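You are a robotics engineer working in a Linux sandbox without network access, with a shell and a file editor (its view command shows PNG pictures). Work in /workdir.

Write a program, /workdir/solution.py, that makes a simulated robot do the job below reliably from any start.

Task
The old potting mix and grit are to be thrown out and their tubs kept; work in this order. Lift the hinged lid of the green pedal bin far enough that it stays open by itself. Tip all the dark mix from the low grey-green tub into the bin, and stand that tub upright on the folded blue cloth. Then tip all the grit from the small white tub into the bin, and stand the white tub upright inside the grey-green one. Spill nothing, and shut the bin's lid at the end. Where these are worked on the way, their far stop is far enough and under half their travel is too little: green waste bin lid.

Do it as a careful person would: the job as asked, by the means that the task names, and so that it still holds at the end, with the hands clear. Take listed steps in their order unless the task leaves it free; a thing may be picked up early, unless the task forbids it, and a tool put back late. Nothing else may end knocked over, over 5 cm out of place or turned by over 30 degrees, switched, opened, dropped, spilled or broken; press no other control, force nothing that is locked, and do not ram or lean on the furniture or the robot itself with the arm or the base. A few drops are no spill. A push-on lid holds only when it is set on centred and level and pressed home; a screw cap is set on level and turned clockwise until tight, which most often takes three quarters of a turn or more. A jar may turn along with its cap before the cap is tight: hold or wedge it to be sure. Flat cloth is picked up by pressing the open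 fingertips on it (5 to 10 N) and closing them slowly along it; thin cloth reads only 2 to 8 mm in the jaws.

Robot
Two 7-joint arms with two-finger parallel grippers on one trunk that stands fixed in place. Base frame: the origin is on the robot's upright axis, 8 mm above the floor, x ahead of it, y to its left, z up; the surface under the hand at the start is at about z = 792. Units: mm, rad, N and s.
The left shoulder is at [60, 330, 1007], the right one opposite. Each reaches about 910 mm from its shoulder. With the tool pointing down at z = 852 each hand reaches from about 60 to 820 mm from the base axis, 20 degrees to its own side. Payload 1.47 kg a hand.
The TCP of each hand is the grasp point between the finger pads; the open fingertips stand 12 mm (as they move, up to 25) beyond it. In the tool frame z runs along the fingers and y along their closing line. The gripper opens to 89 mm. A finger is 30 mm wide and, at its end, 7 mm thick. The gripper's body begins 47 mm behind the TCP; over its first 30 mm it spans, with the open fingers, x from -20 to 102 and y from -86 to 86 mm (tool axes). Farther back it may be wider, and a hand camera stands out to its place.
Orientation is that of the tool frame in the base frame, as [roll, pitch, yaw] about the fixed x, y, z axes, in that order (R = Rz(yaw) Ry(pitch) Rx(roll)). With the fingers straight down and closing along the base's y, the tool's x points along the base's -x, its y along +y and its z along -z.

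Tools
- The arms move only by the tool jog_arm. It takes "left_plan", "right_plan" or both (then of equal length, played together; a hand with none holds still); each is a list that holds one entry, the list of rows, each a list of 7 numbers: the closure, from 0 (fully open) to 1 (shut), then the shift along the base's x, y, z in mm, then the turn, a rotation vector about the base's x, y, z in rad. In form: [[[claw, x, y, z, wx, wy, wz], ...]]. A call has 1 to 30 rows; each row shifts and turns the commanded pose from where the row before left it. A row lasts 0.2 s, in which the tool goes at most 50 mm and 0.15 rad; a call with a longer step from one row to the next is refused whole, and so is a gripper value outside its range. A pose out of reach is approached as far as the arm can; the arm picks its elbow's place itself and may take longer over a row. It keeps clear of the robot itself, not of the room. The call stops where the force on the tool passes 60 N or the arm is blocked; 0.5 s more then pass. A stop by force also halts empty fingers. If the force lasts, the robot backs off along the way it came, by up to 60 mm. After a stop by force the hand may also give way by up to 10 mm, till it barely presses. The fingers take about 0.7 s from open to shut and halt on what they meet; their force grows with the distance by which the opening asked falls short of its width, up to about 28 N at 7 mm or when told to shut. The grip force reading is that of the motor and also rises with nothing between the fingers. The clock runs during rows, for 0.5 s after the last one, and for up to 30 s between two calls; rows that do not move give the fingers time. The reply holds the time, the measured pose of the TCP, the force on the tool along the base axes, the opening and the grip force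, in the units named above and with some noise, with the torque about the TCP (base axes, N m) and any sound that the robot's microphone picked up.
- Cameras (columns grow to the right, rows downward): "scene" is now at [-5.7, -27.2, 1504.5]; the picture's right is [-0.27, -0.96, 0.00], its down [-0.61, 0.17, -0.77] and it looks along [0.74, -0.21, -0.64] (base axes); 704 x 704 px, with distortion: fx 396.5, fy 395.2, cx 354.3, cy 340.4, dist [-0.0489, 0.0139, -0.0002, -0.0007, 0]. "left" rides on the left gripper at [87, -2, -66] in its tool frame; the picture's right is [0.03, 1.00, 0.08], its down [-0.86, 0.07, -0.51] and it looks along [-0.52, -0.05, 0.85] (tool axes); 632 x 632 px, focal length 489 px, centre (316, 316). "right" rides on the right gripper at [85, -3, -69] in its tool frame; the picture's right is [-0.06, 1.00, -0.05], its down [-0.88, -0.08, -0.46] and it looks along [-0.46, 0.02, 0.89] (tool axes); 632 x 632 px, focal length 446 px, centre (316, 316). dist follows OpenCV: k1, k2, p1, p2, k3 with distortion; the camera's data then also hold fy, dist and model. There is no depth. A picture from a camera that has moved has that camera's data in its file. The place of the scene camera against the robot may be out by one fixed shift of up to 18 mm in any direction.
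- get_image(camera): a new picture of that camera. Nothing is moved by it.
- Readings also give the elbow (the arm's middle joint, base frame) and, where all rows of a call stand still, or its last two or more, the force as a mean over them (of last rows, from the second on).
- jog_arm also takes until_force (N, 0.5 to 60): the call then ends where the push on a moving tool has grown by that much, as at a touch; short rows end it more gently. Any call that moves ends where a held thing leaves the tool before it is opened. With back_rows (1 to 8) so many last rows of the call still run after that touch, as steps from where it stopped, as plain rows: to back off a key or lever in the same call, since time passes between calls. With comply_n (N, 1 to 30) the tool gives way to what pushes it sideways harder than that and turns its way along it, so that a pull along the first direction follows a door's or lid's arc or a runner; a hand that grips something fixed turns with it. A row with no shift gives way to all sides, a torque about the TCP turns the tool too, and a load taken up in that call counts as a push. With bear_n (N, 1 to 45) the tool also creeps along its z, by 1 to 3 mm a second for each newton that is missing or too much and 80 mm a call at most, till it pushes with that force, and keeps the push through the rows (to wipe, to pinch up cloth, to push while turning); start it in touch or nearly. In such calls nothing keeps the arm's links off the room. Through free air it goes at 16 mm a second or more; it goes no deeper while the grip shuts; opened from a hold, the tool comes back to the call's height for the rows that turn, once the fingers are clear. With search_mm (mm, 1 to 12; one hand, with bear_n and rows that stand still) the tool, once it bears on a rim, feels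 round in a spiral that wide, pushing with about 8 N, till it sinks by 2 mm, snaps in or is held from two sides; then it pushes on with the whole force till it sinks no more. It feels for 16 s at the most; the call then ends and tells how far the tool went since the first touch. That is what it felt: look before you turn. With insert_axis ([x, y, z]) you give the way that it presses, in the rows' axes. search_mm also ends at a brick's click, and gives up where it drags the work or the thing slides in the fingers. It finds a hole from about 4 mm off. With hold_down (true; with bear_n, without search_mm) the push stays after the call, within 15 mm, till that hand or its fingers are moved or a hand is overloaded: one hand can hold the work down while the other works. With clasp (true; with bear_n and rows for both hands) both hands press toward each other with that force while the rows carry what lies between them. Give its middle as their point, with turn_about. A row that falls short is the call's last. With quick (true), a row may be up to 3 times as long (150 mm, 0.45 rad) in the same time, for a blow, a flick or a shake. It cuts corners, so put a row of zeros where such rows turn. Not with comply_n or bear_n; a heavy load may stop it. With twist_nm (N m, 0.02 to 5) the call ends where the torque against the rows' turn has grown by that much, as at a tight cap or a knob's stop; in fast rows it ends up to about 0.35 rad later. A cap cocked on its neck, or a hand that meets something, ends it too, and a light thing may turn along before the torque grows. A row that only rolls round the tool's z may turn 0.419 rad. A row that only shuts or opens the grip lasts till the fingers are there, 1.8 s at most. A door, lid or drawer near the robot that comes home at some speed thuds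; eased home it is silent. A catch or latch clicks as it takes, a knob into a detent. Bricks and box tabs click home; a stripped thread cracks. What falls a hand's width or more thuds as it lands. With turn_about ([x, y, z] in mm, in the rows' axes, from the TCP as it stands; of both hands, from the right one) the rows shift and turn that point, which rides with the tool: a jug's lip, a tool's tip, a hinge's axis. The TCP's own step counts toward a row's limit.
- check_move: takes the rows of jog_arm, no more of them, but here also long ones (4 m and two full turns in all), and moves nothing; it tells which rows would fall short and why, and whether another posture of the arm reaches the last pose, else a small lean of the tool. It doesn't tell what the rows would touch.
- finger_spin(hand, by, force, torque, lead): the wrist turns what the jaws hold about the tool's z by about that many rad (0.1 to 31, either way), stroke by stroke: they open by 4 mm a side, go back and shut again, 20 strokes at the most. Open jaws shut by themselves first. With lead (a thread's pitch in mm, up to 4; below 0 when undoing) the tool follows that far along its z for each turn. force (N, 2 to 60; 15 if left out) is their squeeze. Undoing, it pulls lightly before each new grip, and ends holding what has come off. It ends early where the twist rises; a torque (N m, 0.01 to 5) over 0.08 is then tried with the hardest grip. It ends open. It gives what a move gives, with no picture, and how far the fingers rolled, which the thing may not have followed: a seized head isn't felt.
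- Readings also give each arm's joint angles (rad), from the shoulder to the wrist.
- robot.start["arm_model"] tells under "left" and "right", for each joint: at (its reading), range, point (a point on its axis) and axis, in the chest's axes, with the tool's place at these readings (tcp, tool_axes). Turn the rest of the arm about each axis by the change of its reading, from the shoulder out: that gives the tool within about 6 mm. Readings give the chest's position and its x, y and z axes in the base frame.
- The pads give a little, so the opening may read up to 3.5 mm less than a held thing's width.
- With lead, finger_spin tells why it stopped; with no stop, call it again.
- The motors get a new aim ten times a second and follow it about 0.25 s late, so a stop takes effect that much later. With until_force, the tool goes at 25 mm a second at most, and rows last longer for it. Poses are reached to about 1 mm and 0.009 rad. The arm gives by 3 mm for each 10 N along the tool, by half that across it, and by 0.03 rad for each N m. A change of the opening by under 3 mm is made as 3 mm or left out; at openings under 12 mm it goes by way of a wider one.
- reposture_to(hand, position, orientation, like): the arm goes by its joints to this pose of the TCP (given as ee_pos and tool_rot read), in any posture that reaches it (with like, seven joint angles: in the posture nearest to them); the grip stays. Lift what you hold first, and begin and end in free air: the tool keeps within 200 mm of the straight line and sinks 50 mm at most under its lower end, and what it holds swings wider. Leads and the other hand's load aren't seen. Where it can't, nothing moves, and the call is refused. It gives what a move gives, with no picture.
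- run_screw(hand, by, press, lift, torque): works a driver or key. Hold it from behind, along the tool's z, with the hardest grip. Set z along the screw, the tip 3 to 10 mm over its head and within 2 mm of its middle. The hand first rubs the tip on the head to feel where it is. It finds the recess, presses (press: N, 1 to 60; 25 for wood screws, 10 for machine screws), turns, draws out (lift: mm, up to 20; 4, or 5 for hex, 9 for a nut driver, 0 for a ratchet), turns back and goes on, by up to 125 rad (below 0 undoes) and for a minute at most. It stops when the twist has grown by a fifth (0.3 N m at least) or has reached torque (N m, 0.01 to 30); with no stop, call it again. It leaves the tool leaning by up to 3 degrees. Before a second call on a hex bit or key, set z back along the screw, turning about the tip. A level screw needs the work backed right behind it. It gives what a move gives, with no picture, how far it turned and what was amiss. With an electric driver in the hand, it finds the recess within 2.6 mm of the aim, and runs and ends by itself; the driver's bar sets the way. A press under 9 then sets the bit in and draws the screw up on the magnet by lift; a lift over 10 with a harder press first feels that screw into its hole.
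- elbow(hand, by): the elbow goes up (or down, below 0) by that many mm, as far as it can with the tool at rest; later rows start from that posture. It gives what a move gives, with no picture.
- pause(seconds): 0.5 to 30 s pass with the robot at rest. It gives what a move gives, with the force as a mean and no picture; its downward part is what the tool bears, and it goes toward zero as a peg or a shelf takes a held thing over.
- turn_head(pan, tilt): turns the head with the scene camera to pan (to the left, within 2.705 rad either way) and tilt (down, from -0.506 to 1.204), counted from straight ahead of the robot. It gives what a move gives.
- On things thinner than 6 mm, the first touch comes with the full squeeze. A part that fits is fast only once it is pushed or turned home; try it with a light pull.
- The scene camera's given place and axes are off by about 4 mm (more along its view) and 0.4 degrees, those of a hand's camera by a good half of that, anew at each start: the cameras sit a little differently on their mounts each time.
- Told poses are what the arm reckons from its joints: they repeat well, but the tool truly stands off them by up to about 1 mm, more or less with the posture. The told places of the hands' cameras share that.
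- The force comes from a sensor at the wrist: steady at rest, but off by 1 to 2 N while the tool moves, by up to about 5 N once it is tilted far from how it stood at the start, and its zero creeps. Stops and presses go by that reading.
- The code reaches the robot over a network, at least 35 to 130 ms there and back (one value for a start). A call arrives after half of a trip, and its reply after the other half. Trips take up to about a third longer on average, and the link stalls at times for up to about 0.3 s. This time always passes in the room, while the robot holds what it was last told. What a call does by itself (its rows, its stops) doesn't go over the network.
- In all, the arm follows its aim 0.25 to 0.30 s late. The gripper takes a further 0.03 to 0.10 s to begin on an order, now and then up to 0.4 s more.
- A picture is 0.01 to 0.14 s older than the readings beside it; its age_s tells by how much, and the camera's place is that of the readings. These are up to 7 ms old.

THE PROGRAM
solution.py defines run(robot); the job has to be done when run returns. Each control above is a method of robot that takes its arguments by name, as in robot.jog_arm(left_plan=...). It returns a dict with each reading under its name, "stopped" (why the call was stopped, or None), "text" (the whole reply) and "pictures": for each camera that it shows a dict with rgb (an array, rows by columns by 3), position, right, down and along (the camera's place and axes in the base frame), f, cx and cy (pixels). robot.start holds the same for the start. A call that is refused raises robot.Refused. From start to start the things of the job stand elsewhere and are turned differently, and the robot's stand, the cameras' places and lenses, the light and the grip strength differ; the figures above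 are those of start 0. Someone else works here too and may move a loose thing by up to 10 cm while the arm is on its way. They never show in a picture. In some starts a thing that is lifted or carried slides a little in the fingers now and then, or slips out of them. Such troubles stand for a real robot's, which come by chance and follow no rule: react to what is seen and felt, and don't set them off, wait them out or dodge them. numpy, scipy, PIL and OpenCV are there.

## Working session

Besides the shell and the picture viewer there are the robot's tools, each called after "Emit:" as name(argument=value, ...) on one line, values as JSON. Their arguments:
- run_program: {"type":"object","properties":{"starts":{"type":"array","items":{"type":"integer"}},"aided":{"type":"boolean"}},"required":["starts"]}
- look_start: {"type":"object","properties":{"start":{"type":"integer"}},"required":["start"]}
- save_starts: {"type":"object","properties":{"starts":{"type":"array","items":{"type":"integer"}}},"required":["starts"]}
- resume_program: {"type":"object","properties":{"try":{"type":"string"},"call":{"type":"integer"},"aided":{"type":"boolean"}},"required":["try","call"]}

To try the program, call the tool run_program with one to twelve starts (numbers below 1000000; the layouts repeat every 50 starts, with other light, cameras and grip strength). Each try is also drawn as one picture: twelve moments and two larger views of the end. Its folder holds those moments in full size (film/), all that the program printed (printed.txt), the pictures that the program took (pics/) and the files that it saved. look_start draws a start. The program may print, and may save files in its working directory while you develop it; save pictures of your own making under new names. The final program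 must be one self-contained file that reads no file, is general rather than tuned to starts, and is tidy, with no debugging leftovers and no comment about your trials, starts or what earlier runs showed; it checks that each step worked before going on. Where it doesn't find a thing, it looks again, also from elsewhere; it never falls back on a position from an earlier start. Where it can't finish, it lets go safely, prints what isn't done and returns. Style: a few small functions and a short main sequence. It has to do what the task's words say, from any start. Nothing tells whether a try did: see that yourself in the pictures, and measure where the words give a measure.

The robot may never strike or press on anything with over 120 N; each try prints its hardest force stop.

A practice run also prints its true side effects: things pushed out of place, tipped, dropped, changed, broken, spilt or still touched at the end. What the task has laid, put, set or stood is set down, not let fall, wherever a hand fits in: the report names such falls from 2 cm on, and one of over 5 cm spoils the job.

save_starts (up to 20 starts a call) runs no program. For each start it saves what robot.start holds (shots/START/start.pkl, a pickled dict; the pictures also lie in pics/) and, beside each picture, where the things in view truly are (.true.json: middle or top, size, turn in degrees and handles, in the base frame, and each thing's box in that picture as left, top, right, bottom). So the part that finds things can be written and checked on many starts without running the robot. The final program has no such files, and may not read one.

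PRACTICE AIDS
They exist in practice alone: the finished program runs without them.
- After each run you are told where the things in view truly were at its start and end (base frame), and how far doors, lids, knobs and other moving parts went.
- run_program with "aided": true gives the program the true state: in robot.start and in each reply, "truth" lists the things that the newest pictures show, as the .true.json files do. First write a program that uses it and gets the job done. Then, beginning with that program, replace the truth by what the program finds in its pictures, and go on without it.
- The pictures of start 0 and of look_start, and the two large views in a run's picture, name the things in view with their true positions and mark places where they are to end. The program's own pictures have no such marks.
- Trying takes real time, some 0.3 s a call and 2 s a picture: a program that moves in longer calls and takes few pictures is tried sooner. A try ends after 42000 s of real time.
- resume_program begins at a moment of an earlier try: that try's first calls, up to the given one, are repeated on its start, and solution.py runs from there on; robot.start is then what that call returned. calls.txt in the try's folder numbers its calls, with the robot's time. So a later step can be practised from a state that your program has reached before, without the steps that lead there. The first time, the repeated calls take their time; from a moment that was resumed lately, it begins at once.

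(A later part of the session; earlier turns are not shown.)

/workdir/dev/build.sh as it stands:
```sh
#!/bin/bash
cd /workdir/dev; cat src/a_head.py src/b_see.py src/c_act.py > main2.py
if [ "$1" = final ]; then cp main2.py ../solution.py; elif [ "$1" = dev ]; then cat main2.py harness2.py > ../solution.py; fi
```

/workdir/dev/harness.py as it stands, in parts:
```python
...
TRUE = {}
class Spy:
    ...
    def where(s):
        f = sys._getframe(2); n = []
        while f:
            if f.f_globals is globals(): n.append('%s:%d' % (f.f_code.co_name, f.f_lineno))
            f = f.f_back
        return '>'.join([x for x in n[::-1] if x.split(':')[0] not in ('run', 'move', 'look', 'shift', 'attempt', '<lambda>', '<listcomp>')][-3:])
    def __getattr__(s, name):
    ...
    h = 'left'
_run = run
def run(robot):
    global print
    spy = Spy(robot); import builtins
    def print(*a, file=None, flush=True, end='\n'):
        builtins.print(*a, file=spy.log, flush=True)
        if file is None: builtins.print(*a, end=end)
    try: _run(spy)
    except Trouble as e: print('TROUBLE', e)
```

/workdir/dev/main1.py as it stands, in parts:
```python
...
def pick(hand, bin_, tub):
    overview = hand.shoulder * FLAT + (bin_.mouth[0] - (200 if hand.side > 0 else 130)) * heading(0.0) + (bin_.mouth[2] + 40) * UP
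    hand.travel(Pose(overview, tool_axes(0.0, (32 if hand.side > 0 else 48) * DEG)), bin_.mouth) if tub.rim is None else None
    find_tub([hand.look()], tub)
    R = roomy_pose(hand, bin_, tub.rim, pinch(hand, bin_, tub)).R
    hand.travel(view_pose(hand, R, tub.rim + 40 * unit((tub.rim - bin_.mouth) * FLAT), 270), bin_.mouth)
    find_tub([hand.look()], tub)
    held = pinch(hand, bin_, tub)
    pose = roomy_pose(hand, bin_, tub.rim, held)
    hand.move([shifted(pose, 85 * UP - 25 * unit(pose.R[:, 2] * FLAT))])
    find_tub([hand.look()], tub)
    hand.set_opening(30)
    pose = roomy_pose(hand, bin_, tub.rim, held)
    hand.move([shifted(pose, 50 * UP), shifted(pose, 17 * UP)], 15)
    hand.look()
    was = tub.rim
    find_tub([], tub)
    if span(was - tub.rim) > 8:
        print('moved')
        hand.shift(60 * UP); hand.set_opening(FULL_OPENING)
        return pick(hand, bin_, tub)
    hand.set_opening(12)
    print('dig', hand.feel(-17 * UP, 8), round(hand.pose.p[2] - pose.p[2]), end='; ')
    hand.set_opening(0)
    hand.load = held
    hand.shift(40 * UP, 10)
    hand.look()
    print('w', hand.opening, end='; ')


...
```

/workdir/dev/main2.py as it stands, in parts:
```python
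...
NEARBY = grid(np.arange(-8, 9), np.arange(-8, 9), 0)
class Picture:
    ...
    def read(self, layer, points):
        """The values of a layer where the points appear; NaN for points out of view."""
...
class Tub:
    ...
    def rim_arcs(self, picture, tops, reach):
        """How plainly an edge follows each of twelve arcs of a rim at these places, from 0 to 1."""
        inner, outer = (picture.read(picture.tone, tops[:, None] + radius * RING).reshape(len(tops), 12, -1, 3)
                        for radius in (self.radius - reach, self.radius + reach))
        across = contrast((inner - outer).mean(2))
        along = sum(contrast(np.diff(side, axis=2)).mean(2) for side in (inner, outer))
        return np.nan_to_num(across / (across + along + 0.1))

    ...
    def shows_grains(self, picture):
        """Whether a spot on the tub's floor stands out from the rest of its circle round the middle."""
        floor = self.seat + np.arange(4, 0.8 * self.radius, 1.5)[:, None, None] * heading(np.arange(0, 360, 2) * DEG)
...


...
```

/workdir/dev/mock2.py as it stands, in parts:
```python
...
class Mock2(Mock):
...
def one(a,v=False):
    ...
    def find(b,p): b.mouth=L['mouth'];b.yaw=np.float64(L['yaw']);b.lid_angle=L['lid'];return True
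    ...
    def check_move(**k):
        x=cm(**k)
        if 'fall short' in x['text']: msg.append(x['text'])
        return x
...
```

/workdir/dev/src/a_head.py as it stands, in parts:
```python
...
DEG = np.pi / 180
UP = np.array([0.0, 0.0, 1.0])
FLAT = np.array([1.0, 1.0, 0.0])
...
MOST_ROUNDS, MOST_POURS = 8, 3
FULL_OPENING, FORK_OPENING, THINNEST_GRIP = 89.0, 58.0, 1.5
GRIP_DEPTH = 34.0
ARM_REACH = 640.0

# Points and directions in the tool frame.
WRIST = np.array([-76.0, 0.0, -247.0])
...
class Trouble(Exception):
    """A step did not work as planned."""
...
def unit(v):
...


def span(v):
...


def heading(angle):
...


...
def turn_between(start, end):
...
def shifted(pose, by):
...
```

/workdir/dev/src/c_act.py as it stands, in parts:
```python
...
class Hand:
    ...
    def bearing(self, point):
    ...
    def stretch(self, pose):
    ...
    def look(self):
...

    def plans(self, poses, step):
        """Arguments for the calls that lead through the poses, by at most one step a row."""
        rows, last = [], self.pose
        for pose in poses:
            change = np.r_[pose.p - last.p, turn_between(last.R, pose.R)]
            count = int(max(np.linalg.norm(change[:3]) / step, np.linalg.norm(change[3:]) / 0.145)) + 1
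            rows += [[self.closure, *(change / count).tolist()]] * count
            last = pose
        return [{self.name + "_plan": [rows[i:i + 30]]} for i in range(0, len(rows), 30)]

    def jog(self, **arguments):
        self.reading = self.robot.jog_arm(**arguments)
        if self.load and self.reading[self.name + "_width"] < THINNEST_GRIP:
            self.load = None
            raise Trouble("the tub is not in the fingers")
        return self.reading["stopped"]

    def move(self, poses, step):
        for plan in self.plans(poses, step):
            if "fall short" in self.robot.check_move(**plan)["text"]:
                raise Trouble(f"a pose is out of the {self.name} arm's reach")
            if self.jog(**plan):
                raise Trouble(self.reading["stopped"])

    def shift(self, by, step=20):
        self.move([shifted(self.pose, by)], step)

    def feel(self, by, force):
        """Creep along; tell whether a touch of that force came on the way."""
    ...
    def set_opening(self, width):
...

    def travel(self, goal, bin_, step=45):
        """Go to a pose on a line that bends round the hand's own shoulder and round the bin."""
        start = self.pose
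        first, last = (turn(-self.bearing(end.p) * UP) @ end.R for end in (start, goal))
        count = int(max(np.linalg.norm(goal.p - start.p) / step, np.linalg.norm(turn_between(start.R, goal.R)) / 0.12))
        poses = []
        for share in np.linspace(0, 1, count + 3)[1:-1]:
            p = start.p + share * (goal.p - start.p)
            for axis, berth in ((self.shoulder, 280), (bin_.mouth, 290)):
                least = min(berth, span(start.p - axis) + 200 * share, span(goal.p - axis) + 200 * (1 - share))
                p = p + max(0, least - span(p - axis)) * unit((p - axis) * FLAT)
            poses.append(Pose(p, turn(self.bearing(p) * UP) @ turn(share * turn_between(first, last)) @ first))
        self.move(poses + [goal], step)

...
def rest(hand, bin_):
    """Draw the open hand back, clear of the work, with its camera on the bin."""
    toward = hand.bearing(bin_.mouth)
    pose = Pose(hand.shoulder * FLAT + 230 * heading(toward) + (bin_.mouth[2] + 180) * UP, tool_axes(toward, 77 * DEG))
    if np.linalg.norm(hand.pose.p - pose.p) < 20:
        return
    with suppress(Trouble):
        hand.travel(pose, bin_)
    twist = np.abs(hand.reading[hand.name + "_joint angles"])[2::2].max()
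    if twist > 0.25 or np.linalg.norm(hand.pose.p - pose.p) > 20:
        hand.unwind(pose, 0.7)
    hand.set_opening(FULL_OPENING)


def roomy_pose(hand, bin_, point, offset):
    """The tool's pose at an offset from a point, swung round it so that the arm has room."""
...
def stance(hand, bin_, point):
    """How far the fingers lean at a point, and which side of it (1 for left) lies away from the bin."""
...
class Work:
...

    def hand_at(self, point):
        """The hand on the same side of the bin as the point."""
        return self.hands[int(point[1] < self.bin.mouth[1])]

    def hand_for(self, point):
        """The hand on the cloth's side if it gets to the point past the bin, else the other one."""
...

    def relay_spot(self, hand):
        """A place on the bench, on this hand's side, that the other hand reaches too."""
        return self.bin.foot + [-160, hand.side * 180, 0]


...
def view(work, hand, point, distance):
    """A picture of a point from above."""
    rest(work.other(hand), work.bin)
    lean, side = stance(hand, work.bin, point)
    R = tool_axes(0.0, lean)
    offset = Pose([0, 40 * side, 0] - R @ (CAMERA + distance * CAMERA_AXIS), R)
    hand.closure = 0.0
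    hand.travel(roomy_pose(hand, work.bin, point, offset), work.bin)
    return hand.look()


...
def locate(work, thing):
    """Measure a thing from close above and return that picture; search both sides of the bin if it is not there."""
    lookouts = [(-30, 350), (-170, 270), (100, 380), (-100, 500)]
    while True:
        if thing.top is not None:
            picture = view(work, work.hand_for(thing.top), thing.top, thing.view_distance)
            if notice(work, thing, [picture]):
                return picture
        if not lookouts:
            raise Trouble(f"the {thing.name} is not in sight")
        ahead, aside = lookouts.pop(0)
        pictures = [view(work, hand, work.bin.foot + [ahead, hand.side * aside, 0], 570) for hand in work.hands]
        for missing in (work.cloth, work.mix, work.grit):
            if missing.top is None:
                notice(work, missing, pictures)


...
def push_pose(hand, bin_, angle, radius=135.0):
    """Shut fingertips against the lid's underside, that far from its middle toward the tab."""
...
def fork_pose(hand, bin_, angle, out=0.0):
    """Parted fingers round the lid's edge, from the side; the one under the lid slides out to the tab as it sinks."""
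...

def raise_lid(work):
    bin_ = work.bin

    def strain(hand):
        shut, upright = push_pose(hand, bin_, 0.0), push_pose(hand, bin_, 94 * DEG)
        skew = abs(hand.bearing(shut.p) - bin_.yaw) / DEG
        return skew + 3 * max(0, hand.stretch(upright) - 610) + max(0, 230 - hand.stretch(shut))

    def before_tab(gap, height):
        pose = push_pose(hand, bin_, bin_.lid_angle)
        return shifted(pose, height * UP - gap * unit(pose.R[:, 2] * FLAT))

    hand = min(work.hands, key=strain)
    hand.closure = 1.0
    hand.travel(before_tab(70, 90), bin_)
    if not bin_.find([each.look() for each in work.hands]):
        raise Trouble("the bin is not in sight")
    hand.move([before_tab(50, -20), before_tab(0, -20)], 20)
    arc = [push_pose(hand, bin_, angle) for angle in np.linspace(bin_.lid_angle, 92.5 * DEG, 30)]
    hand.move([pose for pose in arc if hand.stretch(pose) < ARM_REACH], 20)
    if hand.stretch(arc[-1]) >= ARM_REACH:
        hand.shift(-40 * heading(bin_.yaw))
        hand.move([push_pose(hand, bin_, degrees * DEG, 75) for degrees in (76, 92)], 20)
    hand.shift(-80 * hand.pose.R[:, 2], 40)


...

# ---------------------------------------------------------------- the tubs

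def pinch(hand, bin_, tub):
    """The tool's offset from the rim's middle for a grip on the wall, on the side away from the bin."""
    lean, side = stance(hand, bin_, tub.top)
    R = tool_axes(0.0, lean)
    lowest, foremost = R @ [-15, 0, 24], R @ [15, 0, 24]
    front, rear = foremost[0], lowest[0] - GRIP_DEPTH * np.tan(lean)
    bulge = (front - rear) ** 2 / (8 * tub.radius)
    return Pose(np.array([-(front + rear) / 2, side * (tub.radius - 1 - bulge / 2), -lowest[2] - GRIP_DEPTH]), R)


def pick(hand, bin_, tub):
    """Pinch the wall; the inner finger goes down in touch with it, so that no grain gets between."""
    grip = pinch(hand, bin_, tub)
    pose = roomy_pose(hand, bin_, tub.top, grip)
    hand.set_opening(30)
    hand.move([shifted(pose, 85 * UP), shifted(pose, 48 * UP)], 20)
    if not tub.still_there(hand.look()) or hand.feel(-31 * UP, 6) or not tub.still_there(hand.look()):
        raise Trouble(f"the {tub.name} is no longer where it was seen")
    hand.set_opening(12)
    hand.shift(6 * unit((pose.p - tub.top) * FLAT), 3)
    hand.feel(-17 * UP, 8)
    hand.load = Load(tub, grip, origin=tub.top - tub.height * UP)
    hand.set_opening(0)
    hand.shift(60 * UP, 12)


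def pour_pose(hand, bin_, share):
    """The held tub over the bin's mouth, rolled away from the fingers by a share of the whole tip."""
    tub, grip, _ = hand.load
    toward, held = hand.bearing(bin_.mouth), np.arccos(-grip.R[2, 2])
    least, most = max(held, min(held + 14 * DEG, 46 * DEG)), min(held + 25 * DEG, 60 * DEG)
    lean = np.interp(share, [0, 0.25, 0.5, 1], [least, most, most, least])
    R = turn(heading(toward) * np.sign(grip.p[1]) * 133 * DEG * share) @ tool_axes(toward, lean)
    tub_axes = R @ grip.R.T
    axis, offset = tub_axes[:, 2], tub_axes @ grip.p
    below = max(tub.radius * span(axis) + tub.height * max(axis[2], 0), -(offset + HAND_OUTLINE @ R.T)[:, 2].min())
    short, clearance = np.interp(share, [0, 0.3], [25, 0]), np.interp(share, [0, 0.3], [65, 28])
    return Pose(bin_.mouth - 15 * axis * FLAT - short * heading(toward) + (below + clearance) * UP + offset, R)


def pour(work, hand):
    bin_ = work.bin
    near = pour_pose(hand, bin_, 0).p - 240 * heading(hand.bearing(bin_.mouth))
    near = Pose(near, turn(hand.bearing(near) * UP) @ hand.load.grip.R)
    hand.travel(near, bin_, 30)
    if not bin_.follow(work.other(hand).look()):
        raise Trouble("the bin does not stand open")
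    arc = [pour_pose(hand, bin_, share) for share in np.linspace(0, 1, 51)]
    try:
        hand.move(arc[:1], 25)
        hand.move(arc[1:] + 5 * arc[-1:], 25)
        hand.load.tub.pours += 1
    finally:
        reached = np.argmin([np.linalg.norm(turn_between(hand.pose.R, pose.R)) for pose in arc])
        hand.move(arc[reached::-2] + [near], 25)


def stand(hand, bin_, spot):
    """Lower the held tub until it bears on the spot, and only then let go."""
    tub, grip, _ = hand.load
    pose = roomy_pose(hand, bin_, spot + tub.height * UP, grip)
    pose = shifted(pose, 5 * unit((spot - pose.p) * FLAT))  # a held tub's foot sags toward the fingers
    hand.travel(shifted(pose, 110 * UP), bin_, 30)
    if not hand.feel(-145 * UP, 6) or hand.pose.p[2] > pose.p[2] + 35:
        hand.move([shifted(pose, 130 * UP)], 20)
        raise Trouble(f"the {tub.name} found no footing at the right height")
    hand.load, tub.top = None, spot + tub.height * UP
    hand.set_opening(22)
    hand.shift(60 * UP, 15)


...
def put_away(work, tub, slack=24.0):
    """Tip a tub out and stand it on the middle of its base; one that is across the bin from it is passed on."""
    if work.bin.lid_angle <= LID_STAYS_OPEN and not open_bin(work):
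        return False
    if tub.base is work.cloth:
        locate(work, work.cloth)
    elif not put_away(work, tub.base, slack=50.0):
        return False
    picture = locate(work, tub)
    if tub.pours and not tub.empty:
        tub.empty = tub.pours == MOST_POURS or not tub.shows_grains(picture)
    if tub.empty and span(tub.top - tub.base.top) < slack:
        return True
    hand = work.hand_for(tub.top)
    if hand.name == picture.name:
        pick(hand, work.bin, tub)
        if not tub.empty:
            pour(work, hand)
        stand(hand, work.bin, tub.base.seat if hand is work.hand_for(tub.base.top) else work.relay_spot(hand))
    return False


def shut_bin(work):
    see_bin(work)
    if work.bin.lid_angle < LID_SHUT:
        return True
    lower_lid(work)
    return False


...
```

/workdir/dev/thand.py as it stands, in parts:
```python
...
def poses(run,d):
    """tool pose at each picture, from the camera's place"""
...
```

```bash
cd /workdir/dev && python3 - <<'E'
p='src/c_act.py';s=open(p).read()
def rep(a,b):
    global s
    assert s.count(a)==1,a
    s=s.replace(a,b)
def between(a,b,new):
    global s
    i=s.index(a);j=s.index(b,i);s=s[:i]+new+s[j:]
between('    def plans(','    def jog(','''    def plans(self, poses, step, swing=0.145):
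        """Arguments for the calls that lead through the poses, by at most that shift and turn a row."""
        rows, last = [], self.pose
        for pose in poses:
            change = np.r_[pose.p - last.p, turn_between(last.R, pose.R)]
            count = int(max(np.linalg.norm(change[:3]) / step, np.linalg.norm(change[3:]) / swing)) + 1
            rows += [[self.closure, *(change / count).tolist()]] * count
            last = pose
        return [{self.name + "_plan": [rows[i:i + 30]]} for i in range(0, len(rows), 30)]

    def reaches(self, poses):
        """Whether the arm can follow the poses from where it is."""
        some = poses[::-1 - len(poses) // 30][::-1]
        return "fall short" not in self.robot.check_move(**self.plans(some, np.inf, np.inf)[0])["text"]

''')
between('    def move(','    def shift(','''    def move(self, poses, step, exactly=True):
        if exactly and not self.reaches(poses):
            raise Trouble(f"a pose is out of the {self.name} arm's reach")
        if any(self.jog(**plan) for plan in self.plans(poses, step)):
            raise Trouble(self.reading["stopped"])

''')
rep('''    def travel(self, goal, bin_, step=45):
        """Go to a pose on a line that bends round the hand's own shoulder and round the bin."""''','''    def route(self, goal, bin_):
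        """Poses on a line to the goal that bends round the hand's own shoulder and round the bin."""''')
rep("        self.move(poses + [goal], step)","        return poses + [goal]")
rep('''    with suppress(Trouble):
        hand.travel(pose, bin_)
''','''    hand.move(hand.route(pose, bin_), FAST, exactly=False)
''')
rep("hand.travel(roomy_pose(hand, work.bin, point, offset), work.bin)","hand.move(hand.route(roomy_pose(hand, work.bin, point, offset), work.bin), FAST)")
rep("hand.travel(near, bin_, 30)","hand.move(hand.route(near, bin_), STEADY)")
rep("hand.travel(shifted(pose, 110 * UP), bin_, 30)","hand.move(hand.route(shifted(pose, 110 * UP), bin_), STEADY)")
between('def raise_lid(','# ---------------------------------------------------------------- the tubs','''def raising_path(hand, bin_):
    """From above the tab to under it and up; an arm too short for the whole arc ends with a push lower down."""
    arc = [push_pose(hand, bin_, angle) for angle in np.linspace(bin_.lid_angle, 92.5 * DEG, 30)]
    inward = unit(arc[0].R[:, 2] * FLAT)
    path = [shifted(arc[0], height * UP - gap * inward) for gap, height in ((70, 90), (50, -20), (0, -20))]
    path += [pose for pose in arc if hand.stretch(pose) < ARM_REACH]
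    if hand.stretch(arc[-1]) >= ARM_REACH:
        path.append(shifted(path[-1], -40 * heading(bin_.yaw)))
        path += [push_pose(hand, bin_, degrees * DEG, 75) for degrees in (76, 92)]
    return path + 3 * path[-1:] + [shifted(path[-1], -80 * path[-1].R[:, 2])]


def lowering_path(hand, bin_):
    angle = min(bin_.lid_angle, 88 * DEG)
    beside = fork_pose(hand, bin_, angle, out=70)
    arc = [fork_pose(hand, bin_, each) for each in np.linspace(angle, 0, 40)]
    return [shifted(beside, -100 * heading(bin_.yaw)), beside] + arc


def approach_lid(work, path_of, opening, strain):
    """Bring a hand that can follow its path, the less strained one if both can, to where the path begins."""
    def rank(hand):
        path = path_of(hand, work.bin)
        return not hand.reaches(hand.route(path[0], work.bin) + path), strain(hand)
    hand = min(work.hands, key=rank)
    hand.set_opening(opening)
    hand.move(hand.route(path_of(hand, work.bin)[0], work.bin), FAST)
    return hand


def raise_lid(work):
    def strain(hand):
        shut, upright = push_pose(hand, work.bin, 0.0), push_pose(hand, work.bin, 94 * DEG)
        skew = abs(hand.bearing(shut.p) - work.bin.yaw) / DEG
        return skew + 3 * max(0, hand.stretch(upright) - 610) + max(0, 230 - hand.stretch(shut))
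    hand = approach_lid(work, raising_path, 0, strain)
    if not work.bin.find([each.look() for each in work.hands]):
        raise Trouble("the bin is not in sight")
    hand.move(raising_path(hand, work.bin), SLOW)


def lower_lid(work):
    def strain(hand):
        return hand.stretch(fork_pose(hand, work.bin, 90 * DEG))
    hand = approach_lid(work, lowering_path, FORK_OPENING, strain)
    hand.move(lowering_path(hand, work.bin), GENTLE)
    hand.feel(-70 * UP, 4)
    above = shifted(hand.pose, 22 * UP)
    hand.move([above, shifted(above, -60 * heading(work.bin.yaw))], SLOW, exactly=False)


''')
rep('''    lean, side = stance(hand, bin_, tub.top)
''','''    lean, side = stance(hand, bin_, tub.top)
    if not tub.empty:  # a flatter hand reaches over a bin that is farther off
        lean = max(lean, np.interp(span(bin_.mouth - hand.shoulder), [640, 860], [22, 52]) * DEG)
''')
rep('''    least, most = max(held, min(held + 14 * DEG, 46 * DEG)), min(held + 25 * DEG, 60 * DEG)
''','''    least = np.clip(np.interp(span(bin_.mouth - hand.shoulder), [700, 850], [46, 66]) * DEG, held, held + 14 * DEG)
    most = min(held + 25 * DEG, least + 14 * DEG)
''')
rep('''        hand.move(arc[:1], 25)
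        hand.move(arc[1:] + 5 * arc[-1:], 25)
''','''        hand.move(2 * arc[:1] + arc + 7 * arc[-1:], STEADY)
''')
rep("hand.move(arc[reached::-2] + [near], 25)","hand.move(arc[reached::-2] + [near], STEADY, exactly=False)")
rep("shifted(pose, 48 * UP)], 20)","shifted(pose, 48 * UP)], SLOW)")
rep("130 * UP)], 20)","130 * UP)], SLOW)")
rep("hand.shift(60 * UP, 12)","hand.shift(60 * UP)");rep("hand.shift(60 * UP, 15)","hand.shift(60 * UP)")
rep("def shift(self, by, step=20)","def shift(self, by, step=GENTLE)")
between('    def hand_at(','    def relay_spot(','''    def hand_for(self, thing):
        """The hand on the thing's side of the bin; for an empty tub, the one at its base if that gets to it."""
        own = self.hands[int(thing.top[1] < self.bin.mouth[1])]
        if thing is self.cloth or not thing.empty:
            return own
        hand = self.hand_for(thing.base)
        before, beyond, _ = (self.bin.mouth - thing.top) * [1, hand.side, 0]
        return hand if beyond < min(before + 60, 230) else own

''')
rep("work.hand_for(thing.top)","work.hand_for(thing)")
between('    picture = locate(work, tub)\n','def shut_bin','''    picture = locate(work, tub)
    if tub.empty and span(tub.top - tub.base.top) < slack:
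        return True
    hand = work.hand_for(tub)
    if hand.name == picture.name:
        pick(hand, work.bin, tub)
        if not tub.empty:
            pour(work, hand)
        stand(hand, work.bin, tub.base.seat if hand is work.hand_for(tub.base) else work.relay_spot(hand))
        tub.empty = tub.empty or tub.pours >= MOST_POURS or not tub.shows_grains(locate(work, tub))
    return False


''')
open(p,'w').write(s)
p='src/a_head.py';s=open(p).read()
rep("ARM_REACH = 640.0\n","ARM_REACH = 640.0\nFAST, STEADY, SLOW, GENTLE = 45.0, 28.0, 20.0, 14.0  # mm a row\n")
open(p,'w').write(s)
E
./build.sh; sed -i 's/\[:3\]\])$/[:2]])/' mock2.py; for k in 0 1 2 3 4; do python3 mock2.py $k | grep -v '^bench\|^t '; done
```

```text
multiprocessing.pool.RemoteTraceback: 
"""
Traceback (most recent call last):
  File "/workdir/dev/mock2.py", line 47, in one
    M.run(r)
    ~~~~~^^^
  File "/workdir/dev/main2.py", line 725, in run
    while to_do and achieve(work, steps[to_do[0]]):
                    ~~~~~~~^^^^^^^^^^^^^^^^^^^^^^^
  File "/workdir/dev/main2.py", line 708, in achieve
    if step(work):
       ~~~~^^^^^^
  File "/workdir/dev/main2.py", line 650, in open_bin
    see_bin(work)
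    ~~~~~~~^^^^^^
  File "/workdir/dev/main2.py", line 452, in see_bin
    rest(hand, work.bin)
    ~~~~^^^^^^^^^^^^^^^^
  File "/workdir/dev/main2.py", line 389, in rest
    hand.move(hand.route(pose, bin_), FAST, exactly=False)
              ~~~~~~~~~~^^^^^^^^^^^^
  File "/workdir/dev/main2.py", line 366, in route
    count = int(max(np.linalg.norm(goal.p - start.p) / step, np.linalg.norm(turn_between(start.R, goal.R)) / 0.12))
                                                       ^^^^
NameError: name 'step' is not defined
"""

The above exception was the direct cause of the following exception:

Traceback (most recent call last):
  File "/workdir/dev/mock2.py", line 52, in <module>
    R=Pool(2).map(one,[(s,int(sys.argv[1])) for s in range(38)])
NameError: name 'step' is not defined
multiprocessing.pool.RemoteTraceback: 
"""
Traceback (most recent call last):
  File "/workdir/dev/mock2.py", line 47, in one
    M.run(r)
    ~~~~~^^^
  File "/workdir/dev/main2.py", line 725, in run
    while to_do and achieve(work, steps[to_do[0]]):
                    ~~~~~~~^^^^^^^^^^^^^^^^^^^^^^^
  File "/workdir/dev/main2.py", line 708, in achieve
    if step(work):
       ~~~~^^^^^^
  File "/workdir/dev/main2.py", line 650, in open_bin
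    see_bin(work)
    ~~~~~~~^^^^^^
  File "/workdir/dev/main2.py", line 452, in see_bin
    rest(hand, work.bin)
    ~~~~^^^^^^^^^^^^^^^^
  File "/workdir/dev/main2.py", line 389, in rest
    hand.move(hand.route(pose, bin_), FAST, exactly=False)
              ~~~~~~~~~~^^^^^^^^^^^^
  File "/workdir/dev/main2.py", line 366, in route
    count = int(max(np.linalg.norm(goal.p - start.p) / step, np.linalg.norm(turn_between(start.R, goal.R)) / 0.12))
                                                       ^^^^
NameError: name 'step' is not defined
"""

The above exception was the direct cause of the following exception:

Traceback (most recent call last):
  File "/workdir/dev/mock2.py", line 52, in <module>
    R=Pool(2).map(one,[(s,int(sys.argv[1])) for s in range(38)])
NameError: name 'step' is not defined
multiprocessing.pool.RemoteTraceback: 
"""
Traceback (most recent call last):
  File "/workdir/dev/mock2.py", line 47, in one
    M.run(r)
    ~~~~~^^^
  File "/workdir/dev/main2.py", line 725, in run
    while to_do and achieve(work, steps[to_do[0]]):
                    ~~~~~~~^^^^^^^^^^^^^^^^^^^^^^^
  File "/workdir/dev/main2.py", line 708, in achieve
    if step(work):
       ~~~~^^^^^^
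  File "/workdir/dev/main2.py", line 650, in open_bin
    see_bin(work)
    ~~~~~~~^^^^^^
  File "/workdir/dev/main2.py", line 452, in see_bin
    rest(hand, work.bin)
    ~~~~^^^^^^^^^^^^^^^^
  File "/workdir/dev/main2.py", line 389, in rest
    hand.move(hand.route(pose, bin_), FAST, exactly=False)
              ~~~~~~~~~~^^^^^^^^^^^^
  File "/workdir/dev/main2.py", line 366, in route
    count = int(max(np.linalg.norm(goal.p - start.p) / step, np.linalg.norm(turn_between(start.R, goal.R)) / 0.12))
                                                       ^^^^
NameError: name 'step' is not defined
"""

The above exception was the direct cause of the following exception:

Traceback (most recent call last):
  File "/workdir/dev/mock2.py", line 52, in <module>
    R=Pool(2).map(one,[(s,int(sys.argv[1])) for s in range(38)])
NameError: name 'step' is not defined
multiprocessing.pool.RemoteTraceback: 
"""
Traceback (most recent call last):
  File "/workdir/dev/mock2.py", line 47, in one
    M.run(r)
    ~~~~~^^^
  File "/workdir/dev/main2.py", line 725, in run
    while to_do and achieve(work, steps[to_do[0]]):
                    ~~~~~~~^^^^^^^^^^^^^^^^^^^^^^^
  File "/workdir/dev/main2.py", line 708, in achieve
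    if step(work):
       ~~~~^^^^^^
  File "/workdir/dev/main2.py", line 650, in open_bin
    see_bin(work)
    ~~~~~~~^^^^^^
  File "/workdir/dev/main2.py", line 452, in see_bin
    rest(hand, work.bin)
    ~~~~^^^^^^^^^^^^^^^^
  File "/workdir/dev/main2.py", line 389, in rest
    hand.move(hand.route(pose, bin_), FAST, exactly=False)
              ~~~~~~~~~~^^^^^^^^^^^^
  File "/workdir/dev/main2.py", line 366, in route
    count = int(max(np.linalg.norm(goal.p - start.p) / step, np.linalg.norm(turn_between(start.R, goal.R)) / 0.12))
                                                       ^^^^
NameError: name 'step' is not defined
"""

The above exception was the direct cause of the following exception:

Traceback (most recent call last):
  File "/workdir/dev/mock2.py", line 52, in <module>
    R=Pool(2).map(one,[(s,int(sys.argv[1])) for s in range(38)])
NameError: name 'step' is not defined
multiprocessing.pool.RemoteTraceback: 
"""
Traceback (most recent call last):
  File "/workdir/dev/mock2.py", line 47, in one
    M.run(r)
    ~~~~~^^^
  File "/workdir/dev/main2.py", line 725, in run
    while to_do and achieve(work, steps[to_do[0]]):
                    ~~~~~~~^^^^^^^^^^^^^^^^^^^^^^^
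  File "/workdir/dev/main2.py", line 708, in achieve
    if step(work):
       ~~~~^^^^^^
  File "/workdir/dev/main2.py", line 650, in open_bin
    see_bin(work)
    ~~~~~~~^^^^^^
  File "/workdir/dev/main2.py", line 452, in see_bin
    rest(hand, work.bin)
    ~~~~^^^^^^^^^^^^^^^^
  File "/workdir/dev/main2.py", line 389, in rest
    hand.move(hand.route(pose, bin_), FAST, exactly=False)
              ~~~~~~~~~~^^^^^^^^^^^^
  File "/workdir/dev/main2.py", line 366, in route
    count = int(max(np.linalg.norm(goal.p - start.p) / step, np.linalg.norm(turn_between(start.R, goal.R)) / 0.12))
                                                       ^^^^
NameError: name 'step' is not defined
"""

The above exception was the direct cause of the following exception:

Traceback (most recent call last):
  File "/workdir/dev/mock2.py", line 52, in <module>
    R=Pool(2).map(one,[(s,int(sys.argv[1])) for s in range(38)])
NameError: name 'step' is not defined
```

```bash
cd /workdir/dev && sed -i 's|count = int(max(np.linalg.norm(goal.p - start.p) / step,|count = int(max(np.linalg.norm(goal.p - start.p) / 33,|; s/hand.route(near, bin_), STEADY/hand.route(near, bin_), FAST/; s/110 \* UP), bin_), STEADY/110 * UP), bin_), FAST/; s/STEADY/SLOW/' src/c_act.py && sed -i 's/FAST, STEADY, SLOW, GENTLE = 45.0, 28.0, 20.0, 14.0/FAST, SLOW, GENTLE = 36.0, 21.0, 14.0/' src/a_head.py && ./build.sh; for k in 0 1 2 3 4; do python3 mock2.py $k 2>&1 | grep -v '^bench\|^t \|^j57\|^tub-bin' | tail -16 | cut -c1-260; done
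```

```text
(15, 0) ['would fall short 14 rank:543>reaches:336 q=[ 2.1  -1.27 -1.19  2.12 -0.39  0.62 -2.34]']
(19, 0) ['would fall short 18 rank:543>reaches:336 q=[ 1.93 -1.32 -1.12  2.13 -0.35  0.74 -2.36]']
(22, 0) ['would fall short 991 rank:543>reaches:336 q=[ 3.05 -2.02 -2.77 -0.05  1.63  1.79 -1.78]']
(24, 0) ['would fall short 595 rank:543>reaches:336 q=[ 3.05 -1.63 -1.99 -0.05  0.65  2.53 -2.31]']
(29, 0) ['would fall short 5 rank:543>reaches:336 q=[ 1.93 -1.33 -1.12  2.17 -0.34  0.73 -2.37]']
(30, 0) ['would fall short 121 rank:543>reaches:336 q=[ 2.09 -1.08 -1.26  1.94  0.01  0.77 -2.66]']
(31, 0) ['would fall short 1104 rank:543>reaches:336 q=[ 3.05 -2.02 -3.05 -0.05  1.72  1.7  -1.68]']
bin [(12.87, 3, 'put_away:672>pour:625#7'), (12.87, 11, 'put_away:672>pour:625#7')]
arms [(26.46, 10, 'put_away:670>pick:589'), (33.57, 13, 'locate:483>view:467')]
mast [(34.84, 10, 'put_away:672>pour:629'), (59.87, 1, 'put_away:672>pour:625')]
fold [(0.07, 36, 'open_bin:653>raise_lid:558'), (0.08, 21, 'open_bin:653>raise_lid:558')]
stretch [(0.77, 1, 'open_bin:653>raise_lid:558'), (1.06, 4, 'put_away:672>pour:629')]
j [(0.12, 1, 'shut_bin:682>lower_lid:565'), (0.21, 4, 'shut_bin:682>lower_lid:565')]
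jump [(-0.28, 14, 'shut_bin:682>lower_lid:568'), (-0.27, 15, 'put_away:673>stand:643')]
unwind [(-0.57, 14, 'see_bin:452>rest:392'), (-0.5, 20, 'see_bin:452>rest:392')]
lid [(32.46, 11, 'put_away:672>pour:625'), (32.52, 30, 'put_away:672>pour:625')]
(22, 1) ['would fall short 8 rank:543>reaches:336 q=[ 1.88 -1.36 -1.14  2.16 -0.4   0.73 -2.34]']
(24, 1) ['would fall short 940 rank:543>reaches:336 q=[ 3.05 -2.02 -2.61 -0.05  1.57  1.85 -1.95]']
(26, 1) ['would fall short 63 rank:543>reaches:336 q=[ 2.29 -1.14 -1.27  2.07 -0.47  0.42 -2.19]']
(27, 1) ['would fall short 163 rank:543>reaches:336 q=[ 2.1  -1.14 -1.21  2.03 -0.12  0.69 -2.54]']
(29, 1) ['would fall short 973 rank:543>reaches:336 q=[ 3.05 -2.02 -2.94 -0.05  1.72  1.85 -1.76]']
(31, 1) ['would fall short 82 rank:543>reaches:336 q=[-2.58 -0.19  3.05  1.55  0.01 -0.23 -0.01]', 'would fall short 10 rank:543>reaches:336 q=[ 1.78 -1.56 -1.02  2.15 -0.45  1.01 -2.3 ]']
(35, 1) ['would fall short 50 rank:543>reaches:336 q=[ 1.86 -1.26 -1.13  2.04 -0.08  0.99 -2.62]']
bin [(12.87, 2, 'put_away:672>pour:625#7'), (12.87, 3, 'put_away:672>pour:625#7')]
arms [(26.46, 10, 'put_away:670>pick:589'), (30.38, 21, 'locate:483>view:467')]
mast [(44.54, 10, 'put_away:672>pour:629'), (63.89, 4, 'see_bin:452>rest:392')]
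fold [(0.1, 13, 'open_bin:653>raise_lid:558'), (0.1, 36, 'open_bin:653>raise_lid:558')]
stretch [(0.89, 1, 'open_bin:653>raise_lid:558'), (1.06, 4, 'put_away:672>pour:629')]
j [(0.0, 4, 'shut_bin:682>lower_lid:566'), (0.0, 31, 'see_bin:452>rest:389')]
jump [(-0.68, 4, 'see_bin:452>rest:389'), (-0.34, 31, 'see_bin:452>rest:389')]
unwind [(-3.05, 4, 'see_bin:452>rest:392'), (-3.05, 31, 'see_bin:452>rest:392')]
lid [(32.43, 0, 'put_away:672>pour:625'), (32.44, 32, 'put_away:672>pour:625')]
(14, 2) ['would fall short 224 rank:543>reaches:336 q=[ 2.17 -1.15 -1.26  2.01 -0.15  0.65 -2.54]']
(19, 2) ['would fall short 183 rank:543>reaches:336 q=[ 2.09 -1.1  -1.25  1.92  0.01  0.84 -2.68]']
(22, 2) ['would fall short 226 rank:543>reaches:336 q=[ 2.17 -1.12 -1.27  2.   -0.15  0.61 -2.53]']
(24, 2) ['would fall short 78 rank:543>reaches:336 q=[-2.6  -0.29  3.01  1.59 -0.1  -0.37  0.13]', 'would fall short 470 rank:543>reaches:336 q=[ 3.05 -1.48 -1.99 -0.05  0.44  2.66 -2.41]']
(26, 2) ['would fall short 1119 rank:543>reaches:336 q=[ 3.05 -2.02 -3.05 -0.05  1.65  1.67 -1.52]']
(30, 2) ['would fall short 55 rank:543>reaches:336 q=[-2.4  -0.09  2.83  1.32  2.32 -0.16 -2.31]', 'would fall short 153 rank:543>reaches:336 q=[ 2.12 -1.1  -1.28  1.86  0.02  0.88 -2.7 ]']
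(35, 2) ['would fall short 152 rank:543>reaches:336 q=[-2.6  -0.02  3.05  1.76 -0.02 -0.27  0.02]']
bin [(12.87, 3, 'put_away:672>pour:625#7'), (12.87, 6, 'put_away:672>pour:625#7')]
arms [(18.41, 31, 'locate:483>view:467'), (20.54, 10, 'put_away:672>pour:625')]
mast [(34.84, 10, 'put_away:672>pour:629'), (53.13, 37, 'put_away:673>stand:637')]
fold [(0.07, 13, 'open_bin:653>raise_lid:558'), (0.09, 20, 'open_bin:653>raise_lid:558')]
stretch [(0.73, 30, 'open_bin:653>raise_lid:558'), (0.89, 1, 'open_bin:653>raise_lid:558')]
j [(0.21, 4, 'shut_bin:682>lower_lid:565'), (0.27, 10, 'see_bin:452>rest:389')]
jump [(-0.47, 24, 'see_bin:452>rest:389'), (-0.39, 19, 'open_bin:653>raise_lid:558')]
unwind [(-0.7, 19, 'see_bin:452>rest:392'), (-0.61, 12, 'see_bin:452>rest:392')]
lid [(26.8, 17, 'put_away:672>pour:625'), (28.72, 8, 'put_away:672>pour:625')]
(12, 3) ['would fall short 229 rank:543>reaches:336 q=[ 2.13 -1.11 -1.23  1.99 -0.08  0.7  -2.57]']
(17, 3) ['would fall short 16 rank:543>reaches:336 q=[ 2.01 -1.37 -1.11  2.12 -0.46  0.74 -2.26]']
(24, 3) ['would fall short 850 rank:543>reaches:336 q=[ 3.05 -2.02 -2.43 -0.05  1.51  2.09 -1.97]']
(26, 3) ['would fall short 1084 rank:543>reaches:336 q=[ 3.05 -2.02 -3.05 -0.05  1.69  1.72 -1.66]']
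(27, 3) ['would fall short 13 rank:543>reaches:336 q=[ 1.87 -1.29 -1.12  2.15 -0.26  0.75 -2.43]']
(29, 3) ['would fall short 5 rank:543>reaches:336 q=[-2.56  0.09  2.95  1.89  0.13 -0.31 -0.15]', 'would fall short 76 rank:543>reaches:336 q=[ 2.03 -1.17 -1.2   2.01 -0.06  0.83 -2.63]']
(31, 3) ['would fall short 190 rank:543>reaches:336 q=[-2.58 -0.21  3.05  1.49  0.52 -0.22 -0.54]']
bin [(12.87, 3, 'put_away:672>pour:625#7'), (12.87, 8, 'put_away:672>pour:625#7')]
arms [(20.54, 10, 'put_away:672>pour:625'), (33.57, 13, 'locate:483>view:467')]
mast [(31.94, 10, 'put_away:672>pour:625'), (57.56, 1, 'put_away:672>pour:629')]
fold [(0.07, 13, 'open_bin:653>raise_lid:558'), (0.07, 36, 'open_bin:653>raise_lid:558')]
stretch [(0.97, 1, 'open_bin:653>raise_lid:558'), (1.04, 24, 'open_bin:653>raise_lid:558')]
j [(0.29, 24, 'shut_bin:682>lower_lid:565'), (0.29, 31, 'shut_bin:682>lower_lid:565')]
jump [(-0.58, 1, 'put_away:673>stand:637'), (-0.27, 15, 'put_away:673>stand:643')]
unwind [(-0.34, 30, 'view:462>rest:392'), (-0.33, 33, 'see_bin:452>rest:392')]
lid [(20.07, 17, 'put_away:672>pour:625'), (21.74, 11, 'put_away:672>pour:629')]
(17, 4) ['would fall short 61 rank:543>reaches:336 q=[-2.57  0.01  2.96  1.79  0.01 -0.27 -0.01]', 'would fall short 63 rank:543>reaches:336 q=[ 1.95 -1.15 -1.2   1.97  0.01  0.92 -2.69]']
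(19, 4) ['would fall short 16 rank:543>reaches:336 q=[ 1.93 -1.32 -1.12  2.13 -0.35  0.74 -2.35]']
(21, 4) ['would fall short 99 rank:543>reaches:336 q=[ 2.28 -1.26 -1.22  2.09 -0.49  0.56 -2.24]']
(24, 4) ['would fall short 160 rank:543>reaches:336 q=[ 2.25 -1.02 -1.32  1.91 -0.08  0.56 -2.53]']
(26, 4) ['would fall short 124 rank:543>reaches:336 q=[-2.58 -0.2   3.05  1.58 -0.07 -0.27  0.08]', 'would fall short 676 rank:543>reaches:336 q=[ 3.05 -1.92 -2.06 -0.05  1.27  2.56 -2.12]']
(29, 4) ['would fall short 969 rank:543>reaches:336 q=[ 3.05 -2.02 -2.93 -0.05  1.72  1.86 -1.77]']
(30, 4) ['would fall short 138 rank:543>reaches:336 q=[ 2.08 -1.12 -1.22  2.05 -0.18  0.58 -2.46]']
bin [(12.87, 4, 'put_away:672>pour:625#7'), (12.87, 11, 'put_away:672>pour:625#7')]
arms [(26.5, 10, 'put_away:670>pick:589'), (28.13, 23, 'put_away:670>pick:589')]
mast [(-12.48, 10, 'put_away:672>pour:629'), (59.87, 1, 'put_away:672>pour:625')]
fold [(0.05, 13, 'open_bin:653>raise_lid:558'), (0.13, 20, 'put_away:673>stand:637')]
stretch [(0.92, 1, 'open_bin:653>raise_lid:558'), (1.02, 24, 'put_away:672>pour:625')]
j [(0.16, 10, 'see_bin:452>rest:389'), (0.27, 31, 'shut_bin:682>lower_lid:565')]
jump [(-0.37, 26, 'shut_bin:682>lower_lid:568'), (-0.27, 13, 'shut_bin:682>lower_lid:565')]
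unwind [(-0.61, 13, 'see_bin:452>rest:392'), (-0.58, 26, 'see_bin:452>rest:392')]
lid [(14.25, 17, 'put_away:672>pour:629'), (15.85, 3, 'put_away:672>pour:625')]
```

```bash
cd /workdir/dev && sed -i "s/if 'fall short' in x\['text'\]: msg/if 'fall short' in x['text'] and 'rank' not in x['text']: msg/" mock2.py && sed -i 's/np.interp(share, \[0, 0.3\], \[25, 0\])/np.interp(share, [0, 0.3], [25, 8])/' src/c_act.py && ./build.sh && python3 mock2.py 10 4 | grep -n 'pour\|stand' | cut -c1-150 | tail -42
python3 - <<'E'
s=open('/workdir/dev/harness.py').read()
s=s.replace("not in ('run', 'move', 'look', 'shift', 'attempt', '<lambda>', '<listcomp>')][-3:]","not in ('run', 'move', 'look', 'shift', 'achieve', '<lambda>', '<listcomp>', '<genexpr>', 'jog', '__init__', 'wrapped')][-3:]")
s=s.replace("""_run = run
""","""ERR = {}
def _top(n):
    t = TRUE[n]; return np.array([*t['centre'][:2], t['top_z'] if 'top_z' in t else t['foot_top_z'][1]])
NAMES = {'blue cloth': 'folded cleaning cloth', 'grey-green tub': 'tub of potting mix', 'white tub': 'tub of grit'}
def _wrap(cls, name, after):
    f = getattr(cls, name)
    def wrapped(self, *a):
        r = f(self, *a)
        try: print('   #', cls.__name__, name, after(self, r, *a), file=1)
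        except KeyError: print('   #', cls.__name__, name, r, getattr(self, 'name', self), file=1)
        return r
    setattr(cls, name, wrapped)
def _note(k, v): ERR[k] = max(ERR.get(k, -9), round(float(v), 2)); return round(float(v), 2)
def _bin(b, r, p):
    e = b.mouth - _top('green waste bin'); y = b.yaw / DEG - 90 - TRUE['green waste bin']['yaw']; a = b.lid_angle / DEG - TRUE['green waste bin lid']['now']
    if not isinstance(p, list): _note('follow', span(e))
    elif len(p) > 1: _note('bin', np.linalg.norm(e)), _note('yaw', abs(y)), _note('lid', abs(a))
    return r, e, round(float(y), 1), round(float(a), 1)
def _sight(t, r, p, w):
    e = r[1] - _top(NAMES[t.name]) if r[1] is not None else None
    if r[0] > 0: _note(t.name[:4], span(e))
    return t.name, round(float(r[0]), 2), e
_wrap(Bin, 'find', _bin); _wrap(Bin, 'follow', _bin); _wrap(Tub, 'sighting', _sight); _wrap(Cloth, 'sighting', _sight)
_wrap(Tub, 'still_there', lambda t, r, p: (r, -_note('-still', -np.sort(t.rim_arcs(p, t.top + NEARBY, 2))[:, -3:].mean(1).max())))
_wrap(Tub, 'shows_grains', lambda t, r, p: (r, _note('pours', t.pours)))
_run = run
""")
s=s.replace("    except Trouble as e: print('TROUBLE', e)","    finally: print(' '.join('%s=%g' % x for x in ERR.items()))")
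open('/workdir/dev/harness2.py','w').write(s)
E
./build.sh dev; tail -12 harness2.py
```

```text
28:right put_away:672>pour:620 [ 396.  -91. 1289.] [ 0.64 -0.51 -0.01  1.81 -0.01  1.26  0.01]
29:right put_away:672>pour:625 [ 580.   94. 1313.] [ 0.8   0.07 -0.07  1.53 -0.73  0.5  -0.01]
30:right put_away:672>pour:625 [ 524.  147. 1298.] [ 1.06  0.16 -0.02  1.75 -2.19  1.13  0.16]
31:right put_away:672>pour:625 [ 515.  155. 1299.] [ 1.07  0.18 -0.03  1.78 -2.33  1.23  0.12]
32:right put_away:672>pour:629 [ 510.   21. 1289.] [ 0.68 -0.11 -0.04  1.56  0.06  0.97 -0.09]
33:right put_away:672>pour:629 [ 396.  -91. 1289.] [ 0.65 -0.51 -0.02  1.81 -0.02  1.26  0.01]
34:right put_away:673>stand:637 [ 430. -177.  995.] [ 0.68 -0.65 -0.36  2.73 -0.    0.49 -0.4 ]
35:right put_away:673>stand:638 [ 430. -177.  922.] [ 0.78 -0.5  -0.48  2.85  0.05  0.21 -0.49]
36:right put_away:673>stand:638 [ 430. -177.  885.] [ 0.94 -0.4  -0.64  2.89  0.12  0.05 -0.57]
37:right put_away:673>stand:642 [ 430. -177.  885.] [ 0.94 -0.4  -0.64  2.89  0.12  0.05 -0.57]
38:right put_away:673>stand:643 [ 430. -177.  945.] [ 0.73 -0.55 -0.43  2.82  0.03  0.3  -0.45]
55:left put_away:672>pour:620 [ 310.  270. 1297.] [ 0.03 -0.82  0.06  1.86  0.11  1.65 -0.12]
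56:left put_away:672>pour:625 [ 553.  177. 1285.] [-0.14 -0.48  0.43  2.06 -0.44  0.55 -0.13]
57:left put_away:672>pour:625 [ 534.  137. 1292.] [-0.92 -1.11  1.04  2.2  -1.64  0.37  0.49]
58:left put_away:672>pour:625 [ 530.  130. 1302.] [-0.97 -1.19  1.07  2.19 -1.82  0.43  0.62]
59:left put_away:672>pour:629 [ 458.  211. 1297.] [ 0.05 -0.52  0.13  1.82  0.16  1.23 -0.15]
60:left put_away:672>pour:629 [ 310.  270. 1297.] [ 0.02 -0.82  0.06  1.86  0.12  1.65 -0.12]
61:left put_away:673>stand:637 [394. 347. 989.] [ 0.17 -0.83 -0.35  2.76  0.02  0.81 -0.66]
62:left put_away:673>stand:638 [394. 347. 915.] [ 0.2  -0.71 -0.44  2.91  0.03  0.54 -0.74]
63:left put_away:673>stand:638 [394. 347. 879.] [ 0.26 -0.61 -0.51  2.96  0.06  0.38 -0.8 ]
64:left put_away:673>stand:642 [394. 347. 879.] [ 0.26 -0.61 -0.51  2.96  0.06  0.38 -0.8 ]
65:left put_away:673>stand:643 [394. 347. 939.] [ 0.19 -0.76 -0.4   2.87  0.02  0.63 -0.71]
82:left put_away:673>stand:637 [391. 349. 989.] [ 0.08 -0.78 -0.23  2.73  0.05  0.85 -0.58]
83:left put_away:673>stand:638 [391. 349. 915.] [ 0.1  -0.67 -0.28  2.89  0.07  0.59 -0.64]
84:left put_away:673>stand:638 [391. 349. 878.] [ 0.14 -0.57 -0.32  2.94  0.1   0.43 -0.69]
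85:left put_away:673>stand:642 [391. 349. 878.] [ 0.14 -0.57 -0.32  2.94  0.1   0.43 -0.69]
86:left put_away:673>stand:643 [391. 349. 938.] [ 0.09 -0.72 -0.26  2.84  0.06  0.68 -0.62]
101:right put_away:673>stand:637 [ 382. -102. 1012.] [ 0.66 -0.67  0.03  2.72 -0.41  0.55  0.7 ]
102:right put_away:673>stand:638 [ 382. -102.  939.] [ 0.52 -0.53  0.11  2.84 -0.55  0.28  0.84]
103:right put_away:673>stand:638 [ 382. -102.  902.] [ 0.33 -0.43  0.26  2.87 -0.69  0.12  0.99]
104:right put_away:673>stand:642 [ 382. -102.  902.] [ 0.33 -0.43  0.26  2.87 -0.69  0.12  0.99]
105:right put_away:673>stand:643 [ 382. -102.  962.] [ 0.59 -0.58  0.07  2.81 -0.5   0.37  0.79]
119:((10, 4), [], {'bin': (22.81, 'put_away:672>pour:629#7'), 'bench': (80.11, 'put_away:670>pick:595'), 'arms': (26.5, 'put_away:670>pick:589'), 'mas
_wrap(Bin, 'find', _bin); _wrap(Bin, 'follow', _bin); _wrap(Tub, 'sighting', _sight); _wrap(Cloth, 'sighting', _sight)
_wrap(Tub, 'still_there', lambda t, r, p: (r, -_note('-still', -np.sort(t.rim_arcs(p, t.top + NEARBY, 2))[:, -3:].mean(1).max())))
_wrap(Tub, 'shows_grains', lambda t, r, p: (r, _note('pours', t.pours)))
_run = run
def run(robot):
    global print
    spy = Spy(robot); import builtins
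    def print(*a, file=None, flush=True, end='\n'):
        builtins.print(*a, file=spy.log, flush=True)
        if file is None: builtins.print(*a, end=end)
    try: _run(spy)
    finally: print(' '.join('%s=%g' % x for x in ERR.items()))
```

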